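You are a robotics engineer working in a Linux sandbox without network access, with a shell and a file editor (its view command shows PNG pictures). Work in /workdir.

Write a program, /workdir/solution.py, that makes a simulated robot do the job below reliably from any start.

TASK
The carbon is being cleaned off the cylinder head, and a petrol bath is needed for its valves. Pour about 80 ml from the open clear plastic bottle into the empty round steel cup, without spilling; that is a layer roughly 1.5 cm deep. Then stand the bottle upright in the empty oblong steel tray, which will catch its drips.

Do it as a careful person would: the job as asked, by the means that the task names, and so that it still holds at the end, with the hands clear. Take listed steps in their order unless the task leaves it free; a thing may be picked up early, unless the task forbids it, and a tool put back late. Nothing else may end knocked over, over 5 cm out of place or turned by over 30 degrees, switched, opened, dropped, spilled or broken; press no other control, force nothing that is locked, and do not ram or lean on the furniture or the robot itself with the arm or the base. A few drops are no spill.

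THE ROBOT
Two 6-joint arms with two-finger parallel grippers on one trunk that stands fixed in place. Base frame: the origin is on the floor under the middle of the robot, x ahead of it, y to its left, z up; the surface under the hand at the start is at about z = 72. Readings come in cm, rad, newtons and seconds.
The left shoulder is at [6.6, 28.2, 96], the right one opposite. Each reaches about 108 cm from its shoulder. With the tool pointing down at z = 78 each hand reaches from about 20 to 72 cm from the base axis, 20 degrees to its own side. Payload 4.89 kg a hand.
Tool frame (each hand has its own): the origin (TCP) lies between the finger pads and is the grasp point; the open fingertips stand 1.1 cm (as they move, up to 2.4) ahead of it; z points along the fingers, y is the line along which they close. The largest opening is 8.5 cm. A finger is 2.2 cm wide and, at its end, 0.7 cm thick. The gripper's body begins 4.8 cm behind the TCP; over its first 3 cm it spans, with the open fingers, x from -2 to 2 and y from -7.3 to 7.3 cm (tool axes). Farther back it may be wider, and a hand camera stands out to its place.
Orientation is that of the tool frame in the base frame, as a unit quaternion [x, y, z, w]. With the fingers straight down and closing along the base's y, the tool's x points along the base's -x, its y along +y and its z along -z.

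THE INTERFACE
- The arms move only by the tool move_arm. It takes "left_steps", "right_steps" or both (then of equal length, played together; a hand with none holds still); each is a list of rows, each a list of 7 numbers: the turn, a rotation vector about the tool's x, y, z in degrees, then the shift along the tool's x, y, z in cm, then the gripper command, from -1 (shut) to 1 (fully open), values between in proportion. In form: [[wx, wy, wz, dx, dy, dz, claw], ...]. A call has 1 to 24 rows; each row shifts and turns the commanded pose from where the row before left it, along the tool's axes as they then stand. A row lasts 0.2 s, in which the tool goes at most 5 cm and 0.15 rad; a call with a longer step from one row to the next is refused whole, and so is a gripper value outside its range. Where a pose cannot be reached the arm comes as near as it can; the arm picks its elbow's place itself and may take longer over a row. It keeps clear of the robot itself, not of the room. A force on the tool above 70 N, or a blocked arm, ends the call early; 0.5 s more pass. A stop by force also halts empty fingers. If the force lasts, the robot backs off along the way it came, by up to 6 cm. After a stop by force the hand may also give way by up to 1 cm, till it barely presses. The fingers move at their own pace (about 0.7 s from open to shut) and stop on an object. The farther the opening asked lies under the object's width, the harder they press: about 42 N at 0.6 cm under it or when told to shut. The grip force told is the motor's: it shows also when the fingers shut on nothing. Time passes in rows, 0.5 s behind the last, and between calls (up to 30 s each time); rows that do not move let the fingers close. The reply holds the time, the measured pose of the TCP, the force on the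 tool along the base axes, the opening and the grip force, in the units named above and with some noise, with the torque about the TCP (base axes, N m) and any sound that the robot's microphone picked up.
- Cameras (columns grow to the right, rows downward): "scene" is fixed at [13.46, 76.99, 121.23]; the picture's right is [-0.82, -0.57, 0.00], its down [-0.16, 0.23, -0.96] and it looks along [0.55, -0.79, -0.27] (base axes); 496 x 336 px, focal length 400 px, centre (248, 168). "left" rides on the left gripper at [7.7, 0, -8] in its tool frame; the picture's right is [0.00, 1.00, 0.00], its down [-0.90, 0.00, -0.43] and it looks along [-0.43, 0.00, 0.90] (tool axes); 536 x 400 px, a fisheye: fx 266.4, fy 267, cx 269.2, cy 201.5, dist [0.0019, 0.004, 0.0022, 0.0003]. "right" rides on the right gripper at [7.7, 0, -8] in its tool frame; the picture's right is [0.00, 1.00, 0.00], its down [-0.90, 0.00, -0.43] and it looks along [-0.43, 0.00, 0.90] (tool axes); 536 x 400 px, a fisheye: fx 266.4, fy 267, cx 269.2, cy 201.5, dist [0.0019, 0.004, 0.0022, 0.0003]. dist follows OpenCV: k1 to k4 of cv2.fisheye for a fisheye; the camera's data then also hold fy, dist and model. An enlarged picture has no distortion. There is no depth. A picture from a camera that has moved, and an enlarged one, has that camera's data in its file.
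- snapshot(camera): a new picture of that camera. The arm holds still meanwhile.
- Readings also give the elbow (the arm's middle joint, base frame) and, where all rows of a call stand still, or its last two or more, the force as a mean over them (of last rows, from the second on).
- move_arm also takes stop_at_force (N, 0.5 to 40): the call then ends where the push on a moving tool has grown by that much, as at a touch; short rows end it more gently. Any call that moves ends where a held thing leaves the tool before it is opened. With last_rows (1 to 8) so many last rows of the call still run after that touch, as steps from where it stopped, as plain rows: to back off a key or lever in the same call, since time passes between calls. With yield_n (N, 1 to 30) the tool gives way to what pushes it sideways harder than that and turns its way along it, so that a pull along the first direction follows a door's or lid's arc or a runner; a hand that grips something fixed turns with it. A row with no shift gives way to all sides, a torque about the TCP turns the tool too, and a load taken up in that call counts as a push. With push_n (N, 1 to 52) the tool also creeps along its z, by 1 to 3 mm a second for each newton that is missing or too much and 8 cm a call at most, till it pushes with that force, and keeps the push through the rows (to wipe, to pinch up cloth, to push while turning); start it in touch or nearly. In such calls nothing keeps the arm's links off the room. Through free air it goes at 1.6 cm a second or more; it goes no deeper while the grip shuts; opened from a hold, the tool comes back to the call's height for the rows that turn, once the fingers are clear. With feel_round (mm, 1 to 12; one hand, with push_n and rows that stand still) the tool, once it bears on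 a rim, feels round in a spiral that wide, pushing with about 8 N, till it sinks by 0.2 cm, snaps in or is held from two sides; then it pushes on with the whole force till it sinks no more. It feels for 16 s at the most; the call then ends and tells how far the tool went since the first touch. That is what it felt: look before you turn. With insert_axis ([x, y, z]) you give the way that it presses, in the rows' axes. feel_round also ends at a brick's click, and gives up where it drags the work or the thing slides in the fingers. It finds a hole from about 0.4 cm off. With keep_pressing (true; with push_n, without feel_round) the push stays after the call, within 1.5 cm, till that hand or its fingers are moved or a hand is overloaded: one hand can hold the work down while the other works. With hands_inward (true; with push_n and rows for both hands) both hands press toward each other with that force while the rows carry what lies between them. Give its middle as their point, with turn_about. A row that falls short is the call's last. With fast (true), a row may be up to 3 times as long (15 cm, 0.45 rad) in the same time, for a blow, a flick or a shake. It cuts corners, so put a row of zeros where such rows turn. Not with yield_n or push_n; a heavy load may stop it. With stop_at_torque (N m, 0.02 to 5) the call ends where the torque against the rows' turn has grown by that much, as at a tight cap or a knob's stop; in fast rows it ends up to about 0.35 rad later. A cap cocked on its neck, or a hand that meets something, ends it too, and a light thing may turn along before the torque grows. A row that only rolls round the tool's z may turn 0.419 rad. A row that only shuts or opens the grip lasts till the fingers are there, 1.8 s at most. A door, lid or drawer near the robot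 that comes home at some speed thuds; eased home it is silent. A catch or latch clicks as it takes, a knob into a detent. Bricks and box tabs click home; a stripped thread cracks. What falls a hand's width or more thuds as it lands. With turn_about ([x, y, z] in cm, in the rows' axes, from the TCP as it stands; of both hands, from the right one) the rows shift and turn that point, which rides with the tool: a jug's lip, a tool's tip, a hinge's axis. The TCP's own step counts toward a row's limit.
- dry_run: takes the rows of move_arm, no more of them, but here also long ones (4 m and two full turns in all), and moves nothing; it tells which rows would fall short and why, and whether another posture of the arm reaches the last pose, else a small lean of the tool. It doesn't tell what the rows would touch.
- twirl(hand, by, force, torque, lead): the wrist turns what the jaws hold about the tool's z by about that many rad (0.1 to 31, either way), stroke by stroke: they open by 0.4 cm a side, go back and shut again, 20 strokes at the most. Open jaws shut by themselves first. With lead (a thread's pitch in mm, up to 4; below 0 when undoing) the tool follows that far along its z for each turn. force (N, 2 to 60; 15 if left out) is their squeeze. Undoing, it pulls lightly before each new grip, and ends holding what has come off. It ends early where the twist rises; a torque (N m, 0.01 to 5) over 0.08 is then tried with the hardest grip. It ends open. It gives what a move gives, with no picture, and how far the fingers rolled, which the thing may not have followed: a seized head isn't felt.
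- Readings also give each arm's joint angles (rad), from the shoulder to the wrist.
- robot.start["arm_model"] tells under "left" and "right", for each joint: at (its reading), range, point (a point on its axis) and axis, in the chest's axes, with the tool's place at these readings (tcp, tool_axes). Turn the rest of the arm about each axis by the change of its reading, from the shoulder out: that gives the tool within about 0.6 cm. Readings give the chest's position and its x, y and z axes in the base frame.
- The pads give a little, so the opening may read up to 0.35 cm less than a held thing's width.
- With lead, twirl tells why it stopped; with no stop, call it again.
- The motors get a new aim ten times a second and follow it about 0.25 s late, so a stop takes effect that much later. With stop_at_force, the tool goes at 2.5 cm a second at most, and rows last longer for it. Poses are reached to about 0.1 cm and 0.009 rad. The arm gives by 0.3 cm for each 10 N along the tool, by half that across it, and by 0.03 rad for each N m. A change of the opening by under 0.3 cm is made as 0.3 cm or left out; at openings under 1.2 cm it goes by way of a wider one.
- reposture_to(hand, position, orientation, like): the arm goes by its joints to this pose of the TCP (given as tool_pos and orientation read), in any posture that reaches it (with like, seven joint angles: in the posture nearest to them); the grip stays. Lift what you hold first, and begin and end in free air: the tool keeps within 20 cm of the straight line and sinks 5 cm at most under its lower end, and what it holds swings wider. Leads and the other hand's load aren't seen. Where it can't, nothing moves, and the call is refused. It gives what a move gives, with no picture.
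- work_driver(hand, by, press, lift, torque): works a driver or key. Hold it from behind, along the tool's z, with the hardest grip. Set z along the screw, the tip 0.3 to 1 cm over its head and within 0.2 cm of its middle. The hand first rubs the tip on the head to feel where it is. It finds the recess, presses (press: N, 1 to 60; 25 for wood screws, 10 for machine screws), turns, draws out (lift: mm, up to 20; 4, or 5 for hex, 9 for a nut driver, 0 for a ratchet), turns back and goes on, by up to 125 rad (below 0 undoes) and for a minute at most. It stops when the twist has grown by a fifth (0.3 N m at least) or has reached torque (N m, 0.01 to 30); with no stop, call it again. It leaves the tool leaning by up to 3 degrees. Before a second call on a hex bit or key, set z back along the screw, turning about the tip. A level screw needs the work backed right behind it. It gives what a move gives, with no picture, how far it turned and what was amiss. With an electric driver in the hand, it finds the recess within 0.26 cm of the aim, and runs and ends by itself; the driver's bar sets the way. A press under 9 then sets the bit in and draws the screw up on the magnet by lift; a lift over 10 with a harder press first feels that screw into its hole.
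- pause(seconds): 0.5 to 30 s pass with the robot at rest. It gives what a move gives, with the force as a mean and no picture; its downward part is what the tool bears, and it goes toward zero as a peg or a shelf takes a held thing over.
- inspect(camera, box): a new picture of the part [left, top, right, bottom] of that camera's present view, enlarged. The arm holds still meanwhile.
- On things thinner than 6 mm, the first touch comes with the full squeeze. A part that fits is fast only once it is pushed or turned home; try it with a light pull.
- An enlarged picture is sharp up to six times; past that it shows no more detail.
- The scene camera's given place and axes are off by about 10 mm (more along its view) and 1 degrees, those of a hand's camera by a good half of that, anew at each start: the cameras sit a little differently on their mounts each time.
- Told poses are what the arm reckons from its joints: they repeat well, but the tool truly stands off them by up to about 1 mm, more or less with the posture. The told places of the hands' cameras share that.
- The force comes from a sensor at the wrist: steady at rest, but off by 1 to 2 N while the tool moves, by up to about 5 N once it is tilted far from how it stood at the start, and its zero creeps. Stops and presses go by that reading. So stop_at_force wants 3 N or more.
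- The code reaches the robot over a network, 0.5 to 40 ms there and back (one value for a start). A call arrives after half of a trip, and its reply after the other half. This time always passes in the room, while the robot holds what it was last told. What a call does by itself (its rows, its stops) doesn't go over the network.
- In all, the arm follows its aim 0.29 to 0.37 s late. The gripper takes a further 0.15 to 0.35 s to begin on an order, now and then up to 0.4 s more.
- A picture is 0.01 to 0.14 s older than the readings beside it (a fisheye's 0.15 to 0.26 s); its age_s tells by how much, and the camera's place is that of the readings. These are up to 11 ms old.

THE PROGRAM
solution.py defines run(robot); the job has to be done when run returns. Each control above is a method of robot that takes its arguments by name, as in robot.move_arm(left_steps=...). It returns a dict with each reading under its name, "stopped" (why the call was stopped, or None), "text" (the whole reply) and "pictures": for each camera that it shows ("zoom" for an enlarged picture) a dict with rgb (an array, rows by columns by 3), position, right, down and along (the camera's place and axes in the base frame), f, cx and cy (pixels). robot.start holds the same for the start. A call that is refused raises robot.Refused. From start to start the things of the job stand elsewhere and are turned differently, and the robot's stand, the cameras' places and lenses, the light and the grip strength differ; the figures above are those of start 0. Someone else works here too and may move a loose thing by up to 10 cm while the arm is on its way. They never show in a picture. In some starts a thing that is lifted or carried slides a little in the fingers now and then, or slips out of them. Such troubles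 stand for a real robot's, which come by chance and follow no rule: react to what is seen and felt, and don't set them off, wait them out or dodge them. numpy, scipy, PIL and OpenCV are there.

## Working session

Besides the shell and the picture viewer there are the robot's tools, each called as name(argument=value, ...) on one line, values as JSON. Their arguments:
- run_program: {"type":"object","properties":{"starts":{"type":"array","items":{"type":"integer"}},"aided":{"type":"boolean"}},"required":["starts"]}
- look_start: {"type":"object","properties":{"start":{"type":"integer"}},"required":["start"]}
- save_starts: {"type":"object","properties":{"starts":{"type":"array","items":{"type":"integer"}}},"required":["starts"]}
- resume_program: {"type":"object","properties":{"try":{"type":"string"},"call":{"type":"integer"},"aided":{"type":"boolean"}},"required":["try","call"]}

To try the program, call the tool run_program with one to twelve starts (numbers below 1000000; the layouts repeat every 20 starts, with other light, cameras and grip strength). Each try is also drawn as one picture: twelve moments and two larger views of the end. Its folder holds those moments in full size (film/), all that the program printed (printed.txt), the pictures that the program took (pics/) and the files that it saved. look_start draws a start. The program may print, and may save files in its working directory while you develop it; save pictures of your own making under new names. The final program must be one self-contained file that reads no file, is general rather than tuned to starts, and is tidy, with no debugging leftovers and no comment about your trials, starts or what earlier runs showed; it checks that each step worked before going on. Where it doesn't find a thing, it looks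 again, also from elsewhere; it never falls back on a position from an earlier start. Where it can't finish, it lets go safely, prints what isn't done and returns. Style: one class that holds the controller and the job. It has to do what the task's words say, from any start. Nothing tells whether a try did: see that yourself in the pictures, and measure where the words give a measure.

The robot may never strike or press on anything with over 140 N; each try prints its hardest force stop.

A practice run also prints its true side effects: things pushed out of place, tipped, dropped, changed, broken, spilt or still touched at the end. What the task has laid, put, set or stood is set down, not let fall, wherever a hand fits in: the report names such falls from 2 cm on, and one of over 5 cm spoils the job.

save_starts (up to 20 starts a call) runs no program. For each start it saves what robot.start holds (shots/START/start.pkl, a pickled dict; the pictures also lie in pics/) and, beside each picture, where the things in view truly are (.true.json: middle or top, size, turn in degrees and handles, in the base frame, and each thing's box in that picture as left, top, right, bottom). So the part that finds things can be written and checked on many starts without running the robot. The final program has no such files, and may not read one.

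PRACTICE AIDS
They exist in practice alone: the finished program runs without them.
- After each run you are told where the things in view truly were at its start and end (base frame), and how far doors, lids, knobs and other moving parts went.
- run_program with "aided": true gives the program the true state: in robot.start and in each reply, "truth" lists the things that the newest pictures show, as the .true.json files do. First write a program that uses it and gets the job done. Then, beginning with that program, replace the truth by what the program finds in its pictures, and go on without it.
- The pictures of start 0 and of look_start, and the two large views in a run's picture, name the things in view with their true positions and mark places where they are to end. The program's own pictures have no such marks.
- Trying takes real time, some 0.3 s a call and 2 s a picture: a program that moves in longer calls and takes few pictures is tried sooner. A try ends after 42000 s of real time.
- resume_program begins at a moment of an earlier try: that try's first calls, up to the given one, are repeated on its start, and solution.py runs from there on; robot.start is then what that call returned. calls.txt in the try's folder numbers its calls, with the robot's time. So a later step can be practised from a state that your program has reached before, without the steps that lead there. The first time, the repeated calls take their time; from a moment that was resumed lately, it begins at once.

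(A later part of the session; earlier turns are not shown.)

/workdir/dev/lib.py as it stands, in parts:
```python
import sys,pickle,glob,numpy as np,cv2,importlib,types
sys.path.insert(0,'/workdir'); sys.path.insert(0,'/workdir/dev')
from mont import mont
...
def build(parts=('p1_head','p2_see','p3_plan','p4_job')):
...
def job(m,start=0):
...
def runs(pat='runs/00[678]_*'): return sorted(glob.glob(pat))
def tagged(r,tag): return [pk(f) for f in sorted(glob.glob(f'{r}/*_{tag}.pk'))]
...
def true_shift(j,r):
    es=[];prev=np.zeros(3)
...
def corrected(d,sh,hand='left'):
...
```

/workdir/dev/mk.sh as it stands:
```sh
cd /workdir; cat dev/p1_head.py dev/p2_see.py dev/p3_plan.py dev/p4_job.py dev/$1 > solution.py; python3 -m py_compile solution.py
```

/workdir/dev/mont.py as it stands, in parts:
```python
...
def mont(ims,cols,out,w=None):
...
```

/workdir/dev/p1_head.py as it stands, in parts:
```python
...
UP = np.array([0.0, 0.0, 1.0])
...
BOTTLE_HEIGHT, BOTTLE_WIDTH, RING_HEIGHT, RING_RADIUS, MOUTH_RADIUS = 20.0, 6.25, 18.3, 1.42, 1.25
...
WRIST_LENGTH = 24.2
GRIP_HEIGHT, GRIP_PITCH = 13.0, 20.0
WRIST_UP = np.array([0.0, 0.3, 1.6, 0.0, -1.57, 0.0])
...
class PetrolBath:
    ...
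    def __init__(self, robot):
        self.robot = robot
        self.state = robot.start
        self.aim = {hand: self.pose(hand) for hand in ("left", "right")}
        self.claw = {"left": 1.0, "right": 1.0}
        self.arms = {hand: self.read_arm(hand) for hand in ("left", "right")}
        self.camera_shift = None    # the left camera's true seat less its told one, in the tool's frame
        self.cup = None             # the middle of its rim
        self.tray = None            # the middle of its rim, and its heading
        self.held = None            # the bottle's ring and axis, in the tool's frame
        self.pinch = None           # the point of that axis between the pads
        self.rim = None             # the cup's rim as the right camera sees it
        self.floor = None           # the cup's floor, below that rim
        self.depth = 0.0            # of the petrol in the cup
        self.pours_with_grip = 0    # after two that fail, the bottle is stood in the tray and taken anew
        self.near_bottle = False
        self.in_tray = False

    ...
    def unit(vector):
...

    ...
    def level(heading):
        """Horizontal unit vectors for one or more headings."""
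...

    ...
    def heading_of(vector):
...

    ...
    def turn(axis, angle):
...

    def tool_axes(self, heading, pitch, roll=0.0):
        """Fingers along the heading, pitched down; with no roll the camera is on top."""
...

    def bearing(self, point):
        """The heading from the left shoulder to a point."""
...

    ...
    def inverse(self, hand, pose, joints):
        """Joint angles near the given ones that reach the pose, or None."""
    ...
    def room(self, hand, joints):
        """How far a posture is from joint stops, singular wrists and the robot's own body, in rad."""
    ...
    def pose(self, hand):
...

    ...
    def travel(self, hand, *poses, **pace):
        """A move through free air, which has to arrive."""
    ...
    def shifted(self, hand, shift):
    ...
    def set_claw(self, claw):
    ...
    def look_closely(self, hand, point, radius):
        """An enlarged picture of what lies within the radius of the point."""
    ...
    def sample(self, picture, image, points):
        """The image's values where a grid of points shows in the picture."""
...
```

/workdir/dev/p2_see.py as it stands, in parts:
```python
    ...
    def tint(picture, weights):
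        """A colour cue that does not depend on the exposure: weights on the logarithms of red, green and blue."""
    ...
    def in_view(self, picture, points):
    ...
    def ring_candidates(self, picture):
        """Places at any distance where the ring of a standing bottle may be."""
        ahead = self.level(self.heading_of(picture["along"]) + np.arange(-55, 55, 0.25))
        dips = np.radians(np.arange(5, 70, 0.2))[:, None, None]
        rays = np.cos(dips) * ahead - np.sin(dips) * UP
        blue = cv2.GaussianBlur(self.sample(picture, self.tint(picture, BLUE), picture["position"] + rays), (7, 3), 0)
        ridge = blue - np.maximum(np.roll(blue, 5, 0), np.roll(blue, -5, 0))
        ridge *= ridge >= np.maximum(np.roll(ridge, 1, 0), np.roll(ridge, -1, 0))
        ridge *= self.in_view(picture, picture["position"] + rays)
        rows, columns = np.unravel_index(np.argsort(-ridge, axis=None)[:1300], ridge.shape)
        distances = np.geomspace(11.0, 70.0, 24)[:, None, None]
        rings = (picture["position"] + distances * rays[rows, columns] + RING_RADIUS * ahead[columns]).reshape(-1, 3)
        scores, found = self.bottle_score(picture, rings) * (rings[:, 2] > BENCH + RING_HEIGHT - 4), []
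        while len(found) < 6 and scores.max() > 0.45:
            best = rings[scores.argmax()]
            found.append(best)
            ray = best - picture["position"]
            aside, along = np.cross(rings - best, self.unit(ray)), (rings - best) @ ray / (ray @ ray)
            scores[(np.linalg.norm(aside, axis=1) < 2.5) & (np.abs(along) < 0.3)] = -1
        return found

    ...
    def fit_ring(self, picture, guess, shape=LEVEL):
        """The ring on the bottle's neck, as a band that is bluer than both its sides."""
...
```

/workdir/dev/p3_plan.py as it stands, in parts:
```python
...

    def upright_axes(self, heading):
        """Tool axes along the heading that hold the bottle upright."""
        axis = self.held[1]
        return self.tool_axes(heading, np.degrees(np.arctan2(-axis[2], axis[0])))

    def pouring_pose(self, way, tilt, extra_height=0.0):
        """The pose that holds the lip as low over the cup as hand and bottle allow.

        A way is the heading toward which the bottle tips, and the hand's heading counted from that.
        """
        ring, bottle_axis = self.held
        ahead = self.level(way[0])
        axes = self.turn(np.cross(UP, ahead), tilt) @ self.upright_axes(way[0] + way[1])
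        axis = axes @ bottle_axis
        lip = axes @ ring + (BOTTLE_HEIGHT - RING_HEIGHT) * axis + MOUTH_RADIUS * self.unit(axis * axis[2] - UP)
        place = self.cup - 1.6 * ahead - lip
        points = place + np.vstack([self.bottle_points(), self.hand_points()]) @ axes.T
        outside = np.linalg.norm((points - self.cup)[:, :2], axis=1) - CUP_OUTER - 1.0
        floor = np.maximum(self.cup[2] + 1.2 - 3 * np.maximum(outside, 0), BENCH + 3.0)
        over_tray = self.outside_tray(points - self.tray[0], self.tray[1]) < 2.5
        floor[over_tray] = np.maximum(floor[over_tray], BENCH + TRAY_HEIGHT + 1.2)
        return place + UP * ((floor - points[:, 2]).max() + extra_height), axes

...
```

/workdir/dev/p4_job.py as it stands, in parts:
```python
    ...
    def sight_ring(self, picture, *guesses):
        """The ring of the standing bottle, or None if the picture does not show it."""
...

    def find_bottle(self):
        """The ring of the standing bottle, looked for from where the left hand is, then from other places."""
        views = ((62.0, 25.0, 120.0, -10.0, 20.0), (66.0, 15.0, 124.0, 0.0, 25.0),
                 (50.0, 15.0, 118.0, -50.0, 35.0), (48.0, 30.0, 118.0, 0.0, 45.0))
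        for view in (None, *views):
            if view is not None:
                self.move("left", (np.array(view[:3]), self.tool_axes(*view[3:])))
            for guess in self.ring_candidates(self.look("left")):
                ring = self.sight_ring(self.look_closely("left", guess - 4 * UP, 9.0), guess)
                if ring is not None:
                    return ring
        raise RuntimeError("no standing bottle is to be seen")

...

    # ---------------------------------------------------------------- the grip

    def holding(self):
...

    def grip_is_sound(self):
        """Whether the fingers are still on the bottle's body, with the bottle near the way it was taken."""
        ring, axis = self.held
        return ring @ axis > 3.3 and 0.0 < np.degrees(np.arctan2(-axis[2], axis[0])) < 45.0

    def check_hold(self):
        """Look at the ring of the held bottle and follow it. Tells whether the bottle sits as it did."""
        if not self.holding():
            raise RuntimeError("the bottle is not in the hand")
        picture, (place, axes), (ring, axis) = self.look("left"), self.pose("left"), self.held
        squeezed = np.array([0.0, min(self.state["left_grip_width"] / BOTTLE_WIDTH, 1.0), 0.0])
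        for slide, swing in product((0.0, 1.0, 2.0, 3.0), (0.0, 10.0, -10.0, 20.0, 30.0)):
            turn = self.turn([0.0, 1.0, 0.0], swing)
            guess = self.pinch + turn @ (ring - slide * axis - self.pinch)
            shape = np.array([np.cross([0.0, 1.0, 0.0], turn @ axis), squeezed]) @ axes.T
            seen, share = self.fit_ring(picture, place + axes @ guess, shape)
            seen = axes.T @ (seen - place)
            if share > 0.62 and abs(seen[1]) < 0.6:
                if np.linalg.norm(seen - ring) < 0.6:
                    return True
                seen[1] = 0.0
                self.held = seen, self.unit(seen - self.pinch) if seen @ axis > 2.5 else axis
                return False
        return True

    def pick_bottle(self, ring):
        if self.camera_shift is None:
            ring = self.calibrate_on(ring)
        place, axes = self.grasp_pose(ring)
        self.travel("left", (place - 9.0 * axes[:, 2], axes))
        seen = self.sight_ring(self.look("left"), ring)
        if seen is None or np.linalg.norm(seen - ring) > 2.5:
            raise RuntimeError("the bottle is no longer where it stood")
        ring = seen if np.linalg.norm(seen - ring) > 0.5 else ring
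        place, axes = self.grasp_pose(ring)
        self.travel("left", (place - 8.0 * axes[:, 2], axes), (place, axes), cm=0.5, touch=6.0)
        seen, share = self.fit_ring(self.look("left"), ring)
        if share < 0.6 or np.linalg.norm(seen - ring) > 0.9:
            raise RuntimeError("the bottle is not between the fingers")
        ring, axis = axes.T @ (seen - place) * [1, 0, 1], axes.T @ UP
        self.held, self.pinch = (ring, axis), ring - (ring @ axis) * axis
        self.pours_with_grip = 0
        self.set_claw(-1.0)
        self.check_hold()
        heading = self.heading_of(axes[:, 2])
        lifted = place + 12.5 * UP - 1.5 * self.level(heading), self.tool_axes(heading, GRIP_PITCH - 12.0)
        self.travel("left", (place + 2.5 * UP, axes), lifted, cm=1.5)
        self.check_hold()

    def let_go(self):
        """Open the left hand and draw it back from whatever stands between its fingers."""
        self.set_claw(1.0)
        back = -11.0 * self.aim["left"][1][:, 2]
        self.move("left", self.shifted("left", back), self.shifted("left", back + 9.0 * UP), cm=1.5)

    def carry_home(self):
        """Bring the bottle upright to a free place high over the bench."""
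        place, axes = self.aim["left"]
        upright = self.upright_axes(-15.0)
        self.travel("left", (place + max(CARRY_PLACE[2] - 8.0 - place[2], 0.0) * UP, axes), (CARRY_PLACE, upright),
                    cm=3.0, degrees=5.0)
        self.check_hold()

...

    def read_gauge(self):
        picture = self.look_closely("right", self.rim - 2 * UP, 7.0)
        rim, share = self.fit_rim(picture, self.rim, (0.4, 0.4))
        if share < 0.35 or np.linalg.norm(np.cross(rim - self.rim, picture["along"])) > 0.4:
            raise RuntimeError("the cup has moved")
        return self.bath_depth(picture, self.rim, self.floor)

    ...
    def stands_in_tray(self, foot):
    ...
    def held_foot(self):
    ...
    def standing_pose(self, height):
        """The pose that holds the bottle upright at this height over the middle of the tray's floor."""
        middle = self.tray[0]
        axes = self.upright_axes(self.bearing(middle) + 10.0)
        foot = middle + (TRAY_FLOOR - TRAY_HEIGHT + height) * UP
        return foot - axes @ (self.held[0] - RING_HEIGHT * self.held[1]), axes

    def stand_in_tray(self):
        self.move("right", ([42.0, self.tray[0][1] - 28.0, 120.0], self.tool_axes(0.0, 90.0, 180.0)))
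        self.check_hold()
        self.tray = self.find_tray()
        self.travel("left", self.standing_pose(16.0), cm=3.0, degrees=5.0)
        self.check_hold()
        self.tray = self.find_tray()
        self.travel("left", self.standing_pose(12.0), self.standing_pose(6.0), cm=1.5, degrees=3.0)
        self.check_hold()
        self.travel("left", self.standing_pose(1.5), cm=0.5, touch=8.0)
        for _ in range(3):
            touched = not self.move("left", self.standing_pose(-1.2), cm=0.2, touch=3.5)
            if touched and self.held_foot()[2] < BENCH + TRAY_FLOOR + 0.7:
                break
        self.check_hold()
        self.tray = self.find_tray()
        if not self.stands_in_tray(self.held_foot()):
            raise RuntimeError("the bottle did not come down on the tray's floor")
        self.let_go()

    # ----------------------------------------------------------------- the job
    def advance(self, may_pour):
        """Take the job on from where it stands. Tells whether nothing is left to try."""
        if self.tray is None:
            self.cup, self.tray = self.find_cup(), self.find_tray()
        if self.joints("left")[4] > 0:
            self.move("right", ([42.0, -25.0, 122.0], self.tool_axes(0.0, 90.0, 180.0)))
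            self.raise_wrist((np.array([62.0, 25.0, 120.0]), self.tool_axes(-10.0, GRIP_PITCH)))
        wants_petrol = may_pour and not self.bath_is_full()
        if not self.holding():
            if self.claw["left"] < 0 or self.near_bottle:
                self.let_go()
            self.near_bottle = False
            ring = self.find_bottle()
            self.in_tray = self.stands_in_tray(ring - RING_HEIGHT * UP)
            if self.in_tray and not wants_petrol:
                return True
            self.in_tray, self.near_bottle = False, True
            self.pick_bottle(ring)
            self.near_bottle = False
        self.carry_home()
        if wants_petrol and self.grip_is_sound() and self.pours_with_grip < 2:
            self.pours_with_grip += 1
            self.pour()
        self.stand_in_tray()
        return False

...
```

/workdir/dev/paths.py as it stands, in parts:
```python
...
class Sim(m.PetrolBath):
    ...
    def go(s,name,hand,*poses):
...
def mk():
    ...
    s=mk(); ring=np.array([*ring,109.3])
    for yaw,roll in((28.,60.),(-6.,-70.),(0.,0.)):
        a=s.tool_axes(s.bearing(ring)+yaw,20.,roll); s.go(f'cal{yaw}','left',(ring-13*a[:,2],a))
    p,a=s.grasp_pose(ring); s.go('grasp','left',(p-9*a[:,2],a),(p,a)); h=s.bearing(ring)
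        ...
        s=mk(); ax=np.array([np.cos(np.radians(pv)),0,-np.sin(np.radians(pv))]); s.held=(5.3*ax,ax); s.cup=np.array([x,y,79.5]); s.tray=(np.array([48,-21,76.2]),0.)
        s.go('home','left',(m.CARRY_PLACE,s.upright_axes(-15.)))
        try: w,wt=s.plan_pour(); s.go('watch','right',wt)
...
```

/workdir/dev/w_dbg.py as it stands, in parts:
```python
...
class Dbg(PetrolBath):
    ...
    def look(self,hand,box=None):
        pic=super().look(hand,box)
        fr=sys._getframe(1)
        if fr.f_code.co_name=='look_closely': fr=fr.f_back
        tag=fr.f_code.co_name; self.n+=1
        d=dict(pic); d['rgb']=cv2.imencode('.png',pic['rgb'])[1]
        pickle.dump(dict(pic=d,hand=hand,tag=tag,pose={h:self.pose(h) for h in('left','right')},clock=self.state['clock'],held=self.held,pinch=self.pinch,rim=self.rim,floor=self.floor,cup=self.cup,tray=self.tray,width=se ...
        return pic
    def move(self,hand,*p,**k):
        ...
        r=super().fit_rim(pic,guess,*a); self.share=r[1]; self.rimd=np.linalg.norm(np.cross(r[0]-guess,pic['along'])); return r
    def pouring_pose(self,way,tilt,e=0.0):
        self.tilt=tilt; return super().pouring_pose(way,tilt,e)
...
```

View /tmp/m.png

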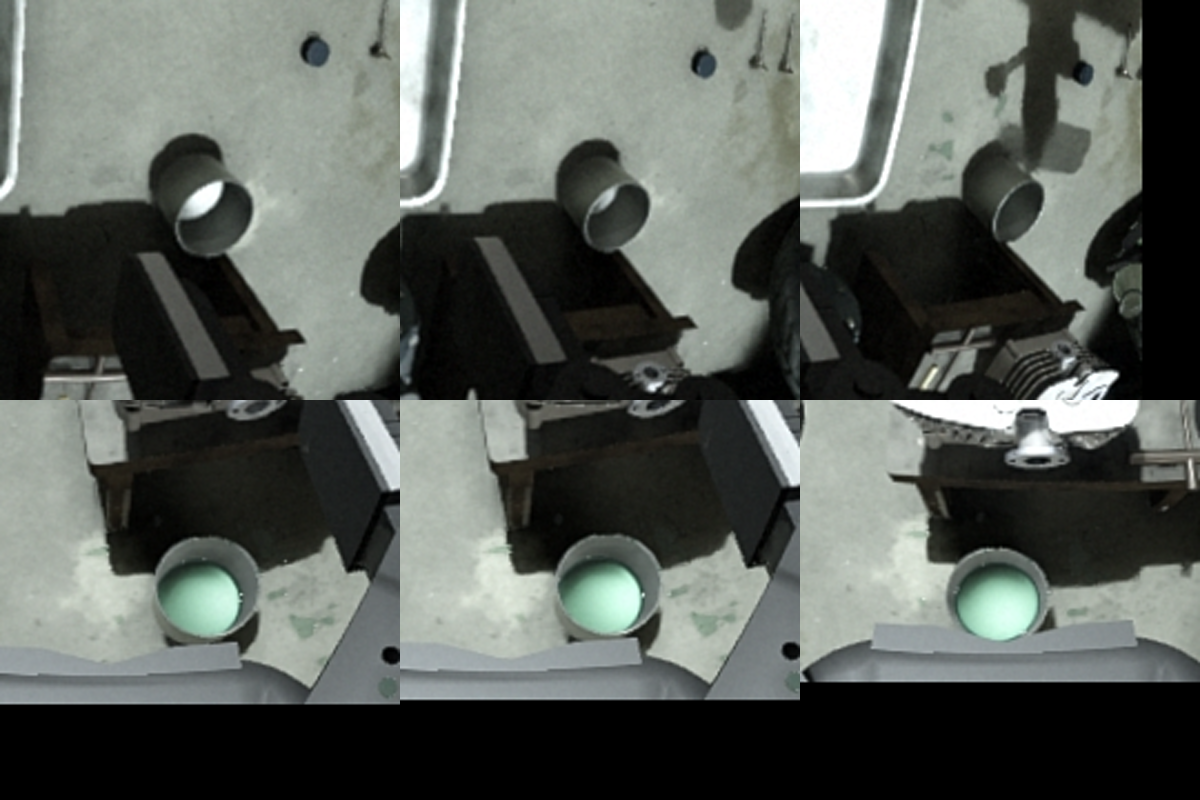

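```bash
cd /workdir; cat > dev/drops.py <<'E'
import sys; sys.path.insert(0,'/workdir/dev')
from lib import *
m=build(); j=job(m); ims=[]
for r in runs(sys.argv[1]):
    G=tagged(r,'read_gauge')
    if not G: continue
    cup=G[-1]['cup']; T=[d for d in tagged(r,'survey') if d['clock']>G[-1]['clock']]
    x,y=np.meshgrid(np.arange(-16,16,.1),np.arange(-16,16,.1)); pts=np.stack([cup[0]-y,cup[1]-x,np.full_like(x,72)],-1)
    a=j.sample(T[-1]['pic'],T[-1]['pic']['rgb'],pts); b=cv2.resize(G[-1]['pic']['rgb'],(320,320))
    im=np.vstack([b,a]); cv2.putText(im,r[-4:],(4,16),0,.6,(255,255,0),1); ims.append(im)
mont(ims,6 if len(ims)>8 else 4,'/tmp/m.png',260 if len(ims)>8 else 320)
E
python3 dev/drops.py 'runs/010*'
```

```text
(no output)
```

View /tmp/m.png

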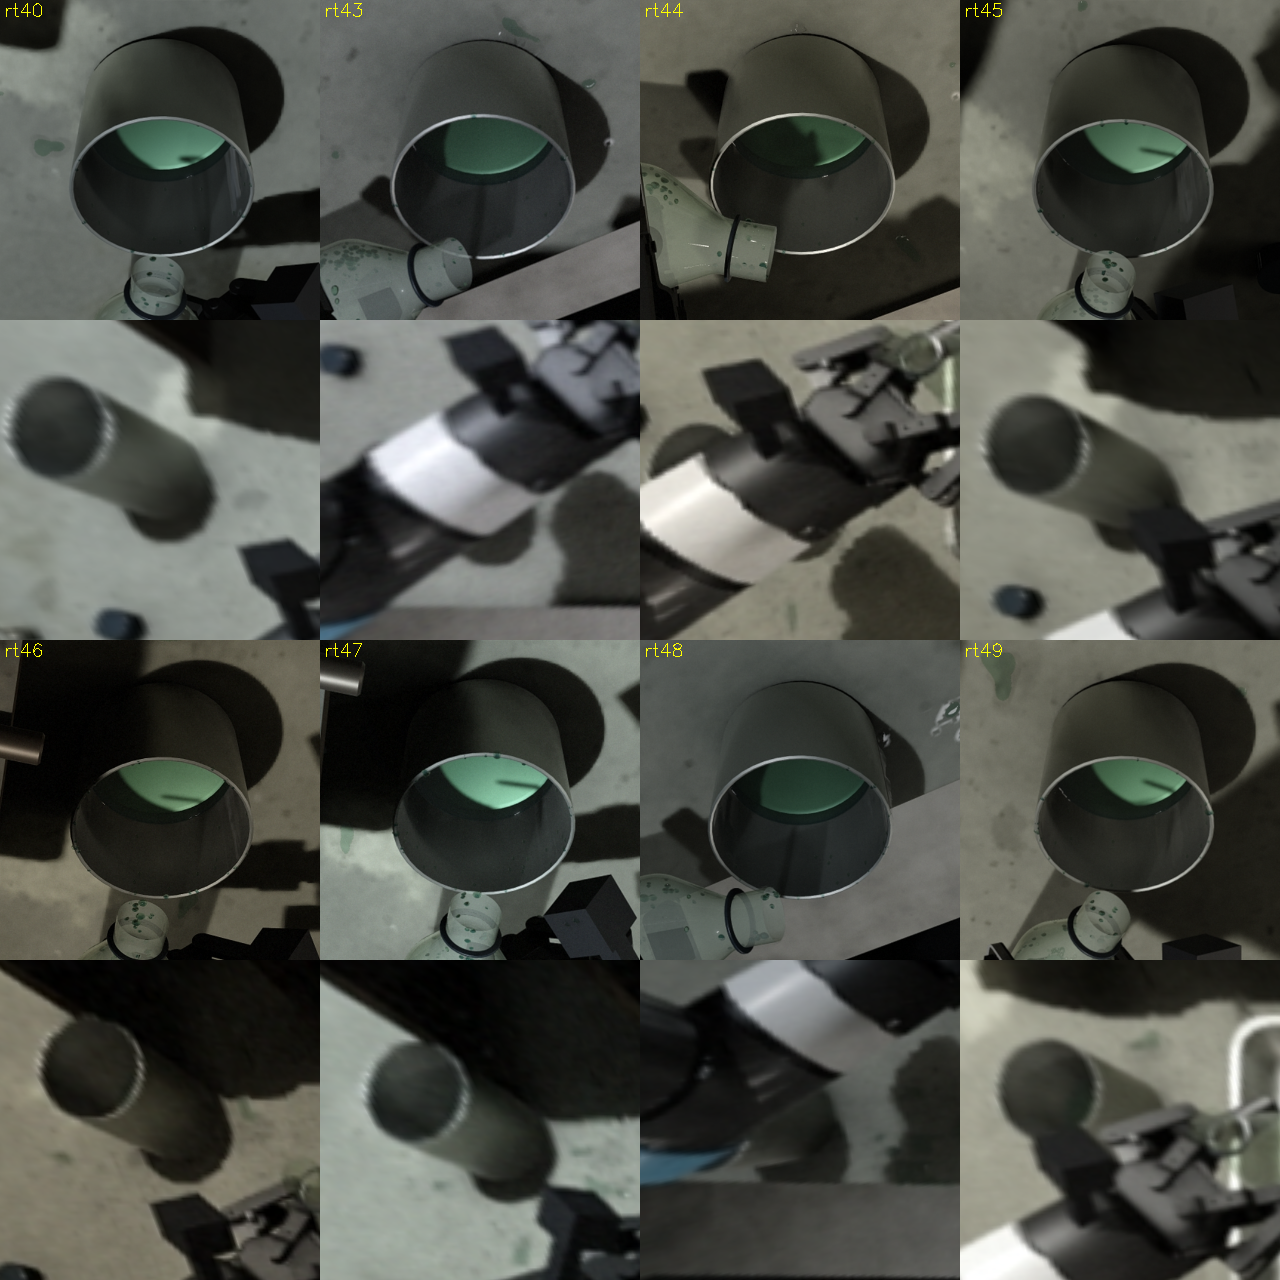

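```bash
cd /workdir; cat > dev/e12.py <<'E'
import sys,time; sys.path.insert(0,'/workdir/dev')
from lib import *
from scipy.optimize import least_squares
from scipy.ndimage import gaussian_filter1d
m=build(); j=job(m); UP=m.UP
def band(values):
    values = gaussian_filter1d(values, 3.0)
    return values - np.maximum(np.roll(values, 13, 1), np.roll(values, -13, 1))
def fit(self,picture,image,middle,radii,spans,profile,hinge):
    angles=np.arange(0,360,5.); tot=0
    for span in spans:
        around, tangents = self.level(angles)[:, :2] @ radii, self.level(angles + 90)[:, :2] @ radii
        offsets = np.arange(-span - 0.4, span + 0.41, 0.02)
        rays = middle + around - picture["position"]
        outward = self.unit(np.cross(rays, tangents))
        points = picture["position"] + rays[:, None] + outward[:, None] * offsets[:, None]
        answer = profile(self.sample(picture, image, points))[:, 20:-20]
        planes = self.unit(np.cross(rays + outward * offsets[20 + answer.argmax(1), None], tangents))
        f=least_squares(lambda t:np.r_[((t[:3]+around+t[3]*np.cross(hinge,around)-picture['position'])*planes).sum(1),t[3]*(span>.4)*5],np.r_[middle,0],loss='cauchy',f_scale=span/6)
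        middle=f.x[:3]; radii=radii@self.turn(hinge,np.degrees(f.x[3])).T; tot+=np.degrees(f.x[3])
    return middle,tot,float(np.mean(np.abs(f.fun)<.08))
E=[]
for r in runs('runs/008_*'):
    sh=true_shift(j,r); out=[]
    for n,d in enumerate(tagged(r,'hold')):
        P,R=d['pose']['left']; t=d['truth']['petrol bottle']; c=R.T@(np.array(t['centre'])-P)
        p=corrected(d,sh); best=None; img=j.tint(p,m.BLUE)
        for sw in(20,30):
            ax=np.array([np.cos(np.radians(sw)),0,-np.sin(np.radians(sw))])
            q,ds,s=fit(j,p,img,P+R@(np.array([-2.7,0,1.1])+8.3*ax),1.42*np.array([np.cross([0,1,0],ax),[0,.87,0]])@R.T,(.8,.5,.3,.3,.3),band,R[:,1])
            if best is None or s>best[2]: best=(R.T@(q-P),sw+ds,s)
        v=best[0]-c; tr=np.degrees(np.arctan2(-v[2],v[0]))
        if n in(0,2,7,8): out.append(f"[{best[1]:.0f}/{20+t.get('tilt',0)} {best[2]:.2f} z{best[0][2]:.1f}]")
        else: out.append(f"{best[1]:.0f}/{tr:.0f} {best[2]:.2f} z{best[0][2]:.1f}")
    print(r[-2:],' | '.join(out))
E
python3 dev/e12.py
```

```text
25 [17/21 0.95 z-1.7] | 18/20 1.00 z-1.7 | [19/21 0.93 z-1.7] | 17/22 0.97 z-1.9 | 17/22 1.00 z-1.9 | 17/22 1.00 z-1.9 | 21/26 0.97 z-2.3 | [18/29 0.82 z-3.0] | [21/30 0.92 z-3.1]
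27 [18/21 0.92 z-1.9] | 19/21 1.00 z-1.9 | [19/21 0.89 z-1.9] | 17/25 0.45 z-2.7 | 30/25 0.56 z-2.8 | 25/20 0.73 z-1.8 | 27/21 0.64 z-1.9 | [14/21 0.75 z-2.0] | [16/21 0.84 z-1.9]
28 [18/20 0.96 z-1.7] | 20/19 1.00 z-1.5 | [21/21 0.96 z-1.5] | 17/18 0.96 z-1.5 | 17/19 0.95 z-1.5 | 17/19 1.00 z-1.5 | 17/19 0.95 z-1.5 | [16/21 0.79 z-1.7] | [19/21 0.97 z-1.9]
29 [18/20 0.99 z-1.9] | 19/21 0.97 z-1.9 | [15/20 0.84 z-2.3] | 16/21 0.89 z-1.9 | 15/21 0.89 z-1.9 | 16/21 0.92 z-1.9 | 15/21 0.92 z-1.9 | [14/20 0.85 z-2.2] | [17/20 0.97 z-1.8]
30 [17/20 0.96 z-2.1] | 18/21 0.97 z-2.1 | [18/20 0.90 z-2.1] | 15/22 0.99 z-2.1 | 15/22 0.92 z-2.1 | 14/22 0.93 z-2.1 | 14/22 1.00 z-2.1 | [1/21 0.62 z-4.0] | [14/21 0.97 z-2.1]
31 [19/20 0.93 z-1.9] | 17/19 1.00 z-1.8 | [18/22 0.90 z-1.7] | 12/20 0.84 z-1.9 | 14/19 0.96 z-1.8 | 16/21 0.95 z-1.9 | 19/23 0.86 z-2.2 | [14/22 0.79 z-2.6] | [21/24 0.96 z-2.7]
32 [19/20 0.96 z-1.9] | 20/22 1.00 z-2.0 | [21/21 0.99 z-1.9] | 17/20 0.95 z-1.9 | 20/24 0.93 z-2.1 | 19/24 0.90 z-2.2 | 19/24 0.95 z-2.2 | [18/28 0.85 z-3.0] | [20/25 0.97 z-3.0]
33 [18/21 0.97 z-2.0] | 19/22 0.97 z-2.1 | [20/20 0.96 z-2.1] | 14/23 0.79 z-2.2 | 17/22 0.89 z-2.0 | 17/22 0.86 z-2.0 | 14/23 0.77 z-2.2 | [12/20 0.73 z-2.4] | [16/20 0.99 z-2.0]
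35 [18/21 0.97 z-2.0] | 19/22 0.99 z-2.1 | [19/21 0.96 z-2.1] | 14/22 0.92 z-2.1 | 15/22 0.93 z-2.1 | 16/22 0.89 z-2.0 | 14/22 0.92 z-2.1 | [13/20 0.74 z-2.3] | [15/20 0.97 z-2.0]
36 [18/20 0.90 z-2.0] | 20/22 0.99 z-2.0 | [20/20 0.93 z-2.0] | 16/21 1.00 z-2.0 | 16/21 0.96 z-1.9 | 16/21 0.97 z-2.0 | 16/22 0.99 z-2.0 | [15/20 0.82 z-2.3] | [17/20 0.92 z-2.0]
37 [18/20 0.93 z-1.9] | 20/21 1.00 z-2.1 | [16/20 0.81 z-2.3] | 16/22 0.73 z-2.2 | 17/21 0.74 z-2.0 | 16/21 0.82 z-2.0 | 17/22 0.67 z-2.2 | [16/20 0.84 z-2.1] | [18/20 0.90 z-2.0]
38 [18/21 1.00 z-1.9] | 20/21 1.00 z-2.0 | [20/22 0.99 z-2.4] | 18/23 0.93 z-2.3 | 18/23 0.99 z-2.2 | 18/23 1.00 z-2.3 | 18/23 0.95 z-2.3 | [12/22 0.67 z-3.0] | [18/22 0.99 z-2.3]
```

```bash
cd /workdir; grep -h check_hold runs/010*/log.txt runs/009*/log.txt | awk '{print $NF}' | sort | uniq -c | tr '\n' ' '; python3 - <<'E'
p=open('dev/p1_head.py').read()
p=p.replace("GRIP_HEIGHT, GRIP_PITCH = 13.0, 20.0","GRIP_HEIGHT, GRIP_PITCH, SWING_HEIGHT = 13.0, 20.0, 7.0")
p=p.replace("""        self.pinch = None           # the point of that axis between the pads
""","""        self.hinge = None           # the point of that axis that stays put when the bottle shifts in the fingers
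""")
p=p.replace("""        self.held = None            # the bottle's""","""        self.ring = None            # where the ring on the bottle's neck was last left or seen
        self.held = None            # the bottle's""")
open('dev/p1_head.py','w').write(p)
p=open('dev/p2_see.py').read()
p=p.replace("np.arange(5, 70, 0.2)","np.arange(5, 82, 0.2)")
open('dev/p2_see.py','w').write(p)
p=open('dev/p4_job.py').read()
def sub(a,b,new):
    global p
    i=p.index(a); k=p.index(b,i); p=p[:i]+new+p[k:]
sub("    def find_bottle(self):","    # ---------------------------------------------------------------- the grip",'''    def shows_from_above(self, ring):
        """Whether the ring shows at the same place from a little higher up, as a chance likeness does not."""
        self.move("left", self.shifted("left", 4.0 * UP))
        picture = self.look_closely("left", ring - 4 * UP, 9.0)
        again = self.sight_ring(picture, ring)
        return again is not None and np.linalg.norm(np.cross(again - ring, self.unit(ring - picture["position"]))) < 1.0

    def find_bottle(self):
        """The ring of the standing bottle, looked for from where the left hand is, then from other places."""
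        views = ((62.0, 25.0, 120.0, -10.0, 20.0), (66.0, 15.0, 124.0, 0.0, 25.0),
                 (45.0, 12.0, 112.0, -60.0, 25.0), (48.0, 30.0, 118.0, 0.0, 45.0))
        for view in (None, *views):
            if view is not None:
                self.move("left", (np.array(view[:3]), self.tool_axes(*view[3:])))
            picture = self.look("left")
            expected = [self.ring] if self.ring is not None and self.in_view(picture, self.ring) else []
            for guess in expected + self.ring_candidates(picture):
                ring = self.sight_ring(self.look_closely("left", guess - 4 * UP, 9.0), guess)
                if ring is not None and self.shows_from_above(ring):
                    return ring
        raise RuntimeError("no standing bottle is to be seen")

    def calibrate_on(self, ring):
        """Sight the ring with the hand turned several ways, which gives its place and the camera's true seat."""
        equations, sightings = [], []
        for yaw, pitch, roll in ((0.0, 42.0, 50.0), (24.0, 22.0, 0.0), (-6.0, 20.0, -70.0), (0.0, 20.0, 0.0)):
            axes = self.tool_axes(self.bearing(ring) + yaw, pitch, roll)
            self.travel("left", (ring - 13.0 * axes[:, 2], axes), degrees=8.0)
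            picture = self.look_closely("left", ring - 3 * UP, 9.0)
            seen = self.sight_ring(picture, ring)
            if seen is None:
                continue
            if np.linalg.norm(seen - ring) > 4.5:
                raise RuntimeError("the bottle is no longer where it stood")
            ray = self.unit(seen - picture["position"])
            weights = np.eye(3) - 0.8 * np.outer(ray, ray)      # a ring's direction shows better than its distance
            equations.append(weights @ np.hstack([np.eye(3), -self.pose("left")[1]]))
            sightings.append(weights @ seen)
        if len(sightings) < 3:
            raise RuntimeError("the bottle does not show from close by")
        equations, sightings = np.vstack(equations), np.concatenate(sightings)
        solution = np.linalg.lstsq(equations, sightings, rcond=None)[0]
        if np.abs(equations @ solution - sightings).max() > 0.3 or np.linalg.norm(solution[3:]) > 4.0:
            raise RuntimeError("the sightings of the bottle do not agree")
        self.camera_shift = solution[3:]
        return solution[:3]

''')
sub("    def grip_is_sound(self):","    def pick_bottle(self, ring):",'''    def grip_is_sound(self):
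        """Whether the fingers are still on the bottle's body, with the bottle near the way it was taken."""
        ring, axis = self.held
        return self.state["left_grip_width"] > 4.4 and ring @ axis > 3.3 and 5.0 < self.pitch_in_hand() < 36.0

    def check_hold(self):
        """Look at the ring of the held bottle and follow it. Tells whether the bottle sits as it did."""
        if not self.holding():
            raise RuntimeError("the bottle is not in the hand")
        picture, (place, axes), (ring, axis) = self.look("left"), self.pose("left"), self.held
        squeezed = np.array([0.0, min(self.state["left_grip_width"] / BOTTLE_WIDTH, 1.0), 0.0])
        best, best_share = ring, 0.62
        for slide, swing in product((0.0, 1.0, -1.0, 2.0, 3.0), (0.0, 5.0, -5.0, 10.0)):
            turn = self.turn([0.0, 1.0, 0.0], swing)
            guess = self.hinge + turn @ (ring - slide * axis - self.hinge)
            shape = np.array([np.cross([0.0, 1.0, 0.0], turn @ axis), squeezed]) @ axes.T
            seen, share = self.fit_ring(picture, place + axes @ guess, shape)
            seen = axes.T @ (seen - place)
            if share > 0.55 and np.linalg.norm((seen - ring)[::2]) < 0.65:
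                return True
            if share > best_share and abs(seen[1]) < 0.7:
                best, best_share = seen * [1, 0, 1], share
            if best_share > 0.8:
                break
        if best is not ring:
            self.held = best, self.unit(best - self.hinge)
        return best is ring

''')
p=p.replace("self.held, self.pinch = (ring, axis), ring - (ring @ axis) * axis","self.held, self.hinge = (ring, axis), ring - (RING_HEIGHT - SWING_HEIGHT) * axis")
sub("    def let_go(self):","    def carry_home(self):",'''    def let_go(self):
        """Open the left hand and draw it back from whatever stands between its fingers."""
        self.set_claw(1.0)
        ahead = self.aim["left"][1][:, 2]
        clear = self.shifted("left", -11.0 * ahead)
        self.move("left", clear, (clear[0] + 7.0 * UP, self.tool_axes(self.heading_of(ahead), GRIP_PITCH)), cm=1.5)

''')
p=p.replace('''            raise RuntimeError("the bottle did not come down on the tray's floor")
''','''            raise RuntimeError("the bottle did not come down on the tray's floor")
        self.ring = self.held_foot() + RING_HEIGHT * UP
''')
p=p.replace('''            ring = self.find_bottle()
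            self.in_tray = self.stands_in_tray(ring - RING_HEIGHT * UP)
''','''            self.ring = self.find_bottle()
            self.in_tray = self.stands_in_tray(self.ring - RING_HEIGHT * UP)
''').replace("            self.pick_bottle(ring)\n","            self.pick_bottle(self.ring)\n")
open('dev/p4_job.py','w').write(p)
p=open('dev/p3_plan.py').read()
sub("    def upright_axes(self, heading):","    def pouring_pose(",'''    def pitch_in_hand(self):
        """The pitch of the hand at which the bottle in it is upright."""
        axis = self.held[1]
        return float(np.degrees(np.arctan2(-axis[2], axis[0])))

''')
p=p.replace("self.upright_axes(way[0] + way[1])","self.tool_axes(way[0] + way[1], self.pitch_in_hand())")
open('dev/p3_plan.py','w').write(p)
p=open('dev/p4_job.py').read()
p=p.replace("self.upright_axes(-15.0)","self.tool_axes(-15.0, self.pitch_in_hand())").replace("self.upright_axes(self.bearing(middle) + 10.0)","self.tool_axes(self.bearing(middle) + 10.0, self.pitch_in_hand())")
open('dev/p4_job.py','w').write(p)
p=open('dev/paths.py').read()
p=p.replace("s.upright_axes(-15.)","s.tool_axes(-15.,s.pitch_in_hand())").replace("for yaw,roll in((28.,60.),(-6.,-70.),(0.,0.)):","for yaw,pi,roll in((0.,42.,50.),(24.,22.,0.),(-6.,20.,-70.),(0.,20.,0.)):").replace("s.bearing(ring)+yaw,20.,roll","s.bearing(ring)+yaw,pi,roll").replace("(50.0, 15.0, 118.0, -50.0, 35.0)","(45.0, 12.0, 112.0, -60.0, 25.0)")
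open('dev/paths.py','w').write(p)
E
sed -i 's/pinch=self.pinch/hinge=self.hinge/' dev/w_dbg.py; grep -n "upright_axes\|pinch" dev/p[1-4]_[hspj]*.py; python3 dev/paths.py bt; sh dev/mk.sh w_dbg.py
```

```text
     38 5.28      59 5.32       1 5.36      28 5.42      34 5.43      31 5.44      31 5.45       2 5.47      36 5.48      47 5.49      34 5.51      28 5.6       2 5.63 views []
[ 96.6  11.1 109.3] ['cal0.0:-9.00/50', 'cal24.0:-9.00/99']
[ 96.6  21.1 109.3] ['cal0.0:-9.00/52', 'cal24.0:-9.00/99']
[ 91.6  11.1 109.3] ['cal0.0:-9.00/48', 'cal24.0:-9.00/99']
[ 91.6  21.1 109.3] ['cal0.0:0.01/52']
[ 98.   12.  109.3] ['cal0.0:-9.00/50', 'cal24.0:-9.00/99', 'lift:0.00/48']
[ 85.    0.  109.3] ['cal0.0:-0.06/39', 'cal24.0:-0.01/28']
[ 75.   20.  109.3] []
36 -31 []
46 -31 []
56 -31 []
36 -21 []
46 -21 []
56 -21 []
36 -11 []
46 -11 []
56 -11 []
36 -1 []
46 -1 []
56 -1 []
```

```bash
cd /workdir; cat > dev/e13.py <<'E'
import sys; sys.argv=['','x']; exec(open('/workdir/dev/paths.py').read())
for dist in(13,15):
  for pi in(5,10,20,28,35):
    row=[]
    for yaw in(-25,-15,-6,0,14,20,24,28):
        w=9
        for ring in([96.6,11.1],[96.6,21.1],[91.6,11.1]):
            s=mk(); ring=np.array([*ring,109.3]); a=s.tool_axes(s.bearing(ring)+yaw,pi,0); q=s.inverse('left',(ring-dist*a[:,2],a),s.q['left']); w=min(w,-9 if q is None else s.room('left',q))
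        row.append(f"{yaw}:{w:.2f}")
    print(dist,pi,*row)
E
python3 dev/e13.py
```

```text
13 5 -25:0.35 -15:0.60 -6:0.85 0:1.02 14:1.06 20:0.89 24:0.78 28:0.67
13 10 -25:0.37 -15:0.61 -6:0.86 0:1.03 14:0.98 20:0.90 24:0.79 28:0.69
13 20 -25:0.44 -15:0.66 -6:0.76 0:0.78 14:0.71 20:0.61 24:0.53 28:0.41
13 28 -25:-9.00 -15:0.32 -6:0.44 0:0.47 14:0.37 20:0.23 24:0.07 28:-9.00
13 35 -25:-9.00 -15:-9.00 -6:-9.00 0:-9.00 14:-9.00 20:-9.00 24:-9.00 28:-9.00
15 5 -25:0.32 -15:0.58 -6:0.83 0:1.01 14:1.05 20:0.88 24:0.77 28:0.66
15 10 -25:0.34 -15:0.59 -6:0.84 0:1.02 14:1.05 20:0.89 24:0.78 28:0.67
15 20 -25:0.42 -15:0.65 -6:0.78 0:0.81 14:0.77 20:0.68 24:0.60 28:0.49
15 28 -25:0.02 -15:0.35 -6:0.45 0:0.48 14:0.45 20:0.33 24:0.19 28:-0.12
15 35 -25:-9.00 -15:-9.00 -6:0.02 0:0.07 14:-9.00 20:-9.00 24:-9.00 28:-9.00
```

```bash
cd /workdir; cat > dev/e14.py <<'E'
import sys; sys.argv=['','x']; exec(open('/workdir/dev/paths.py').read())
from itertools import combinations
s=mk(); d=s.unit([-7.7,0,21])
def sd(V):
    A=[];C=[]
    for y,p,r in V:
        R=s.tool_axes(y,p,r); ray=R@d; W=np.eye(3)-.8*np.outer(ray,ray); A.append(W@np.hstack([np.eye(3),-R])); C.append(W@(.05**2*np.eye(3)+.4**2*np.outer(ray,ray))@W)
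    from scipy.linalg import block_diag
    P=np.linalg.pinv(np.vstack(A)); return np.sqrt(np.diag(P@block_diag(*C)@P.T))[:3].max().round(2)
print(sd([(28,20,60),(-6,20,-70),(0,20,0)]))
for V in([(24,20,0),(-18,20,-55),(0,26,55),(0,20,0)],[(24,20,-10),(-18,20,50),(-5,26,-60),(0,20,0)],[(26,18,10),(-20,20,-50),(-14,22,50),(0,20,0)],[(26,18,10),(14,20,-55),(-20,20,-40),(-14,22,50),(0,20,0)],[(26,18,10),(22,20,-50),(-20,20,-40),(-16,22,50),(0,20,0)]):
    print(V,sd(V),[sd(c) for c in combinations(V,len(V)-1)])
    for ring in([96.6,11.1],[96.6,21.1],[91.6,11.1],[98,12]):
        s=mk(); ring=np.array([*ring,109.3])
        for y,p,r in V:
            a=s.tool_axes(s.bearing(ring)+y,p,r); s.go(f'cal{y}','left',(ring-13*a[:,2],a))
        if s.log: print(ring,s.log)
E
python3 dev/e14.py
```

```text
0.25
[(24, 20, 0), (-18, 20, -55), (0, 26, 55), (0, 20, 0)] 0.1 [np.float64(0.11), np.float64(0.17), np.float64(0.17), np.float64(0.29)]
[(24, 20, -10), (-18, 20, 50), (-5, 26, -60), (0, 20, 0)] 0.11 [np.float64(0.11), np.float64(0.21), np.float64(0.16), np.float64(0.35)]
[(26, 18, 10), (-20, 20, -50), (-14, 22, 50), (0, 20, 0)] 0.09 [np.float64(0.09), np.float64(0.21), np.float64(0.14), np.float64(0.2)]
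[(26, 18, 10), (14, 20, -55), (-20, 20, -40), (-14, 22, 50), (0, 20, 0)] 0.08 [np.float64(0.08), np.float64(0.1), np.float64(0.12), np.float64(0.09), np.float64(0.12)]
[(26, 18, 10), (22, 20, -50), (-20, 20, -40), (-16, 22, 50), (0, 20, 0)] 0.07 [np.float64(0.07), np.float64(0.09), np.float64(0.12), np.float64(0.08), np.float64(0.1)]
```

```bash
cd /workdir; sed -i 's/((0.0, 42.0, 50.0), (24.0, 22.0, 0.0), (-6.0, 20.0, -70.0), (0.0, 20.0, 0.0))/((26.0, 18.0, 10.0), (-14.0, 22.0, 50.0), (-20.0, 20.0, -50.0), (0.0, 20.0, 0.0))/' dev/p4_job.py; sed -i 's/((0.,42.,50.),(24.,22.,0.),(-6.,20.,-70.),(0.,20.,0.))/((26.,18.,10.),(-14.,22.,50.),(-20.,20.,-50.),(0.,20.,0.))/' dev/paths.py; python3 dev/paths.py b; sh dev/mk.sh w_dbg.py; grep -n "26.0, 18.0" solution.py
```

```text
views []
[ 96.6  11.1 109.3] []
[ 96.6  21.1 109.3] []
[ 91.6  11.1 109.3] []
[ 91.6  21.1 109.3] []
[ 98.   12.  109.3] ['lift:0.00/48']
[ 85.    0.  109.3] []
[ 75.   20.  109.3] []
585:        for yaw, pitch, roll in ((26.0, 18.0, 10.0), (-14.0, 22.0, 50.0), (-20.0, 20.0, -50.0), (0.0, 20.0, 0.0)):
```

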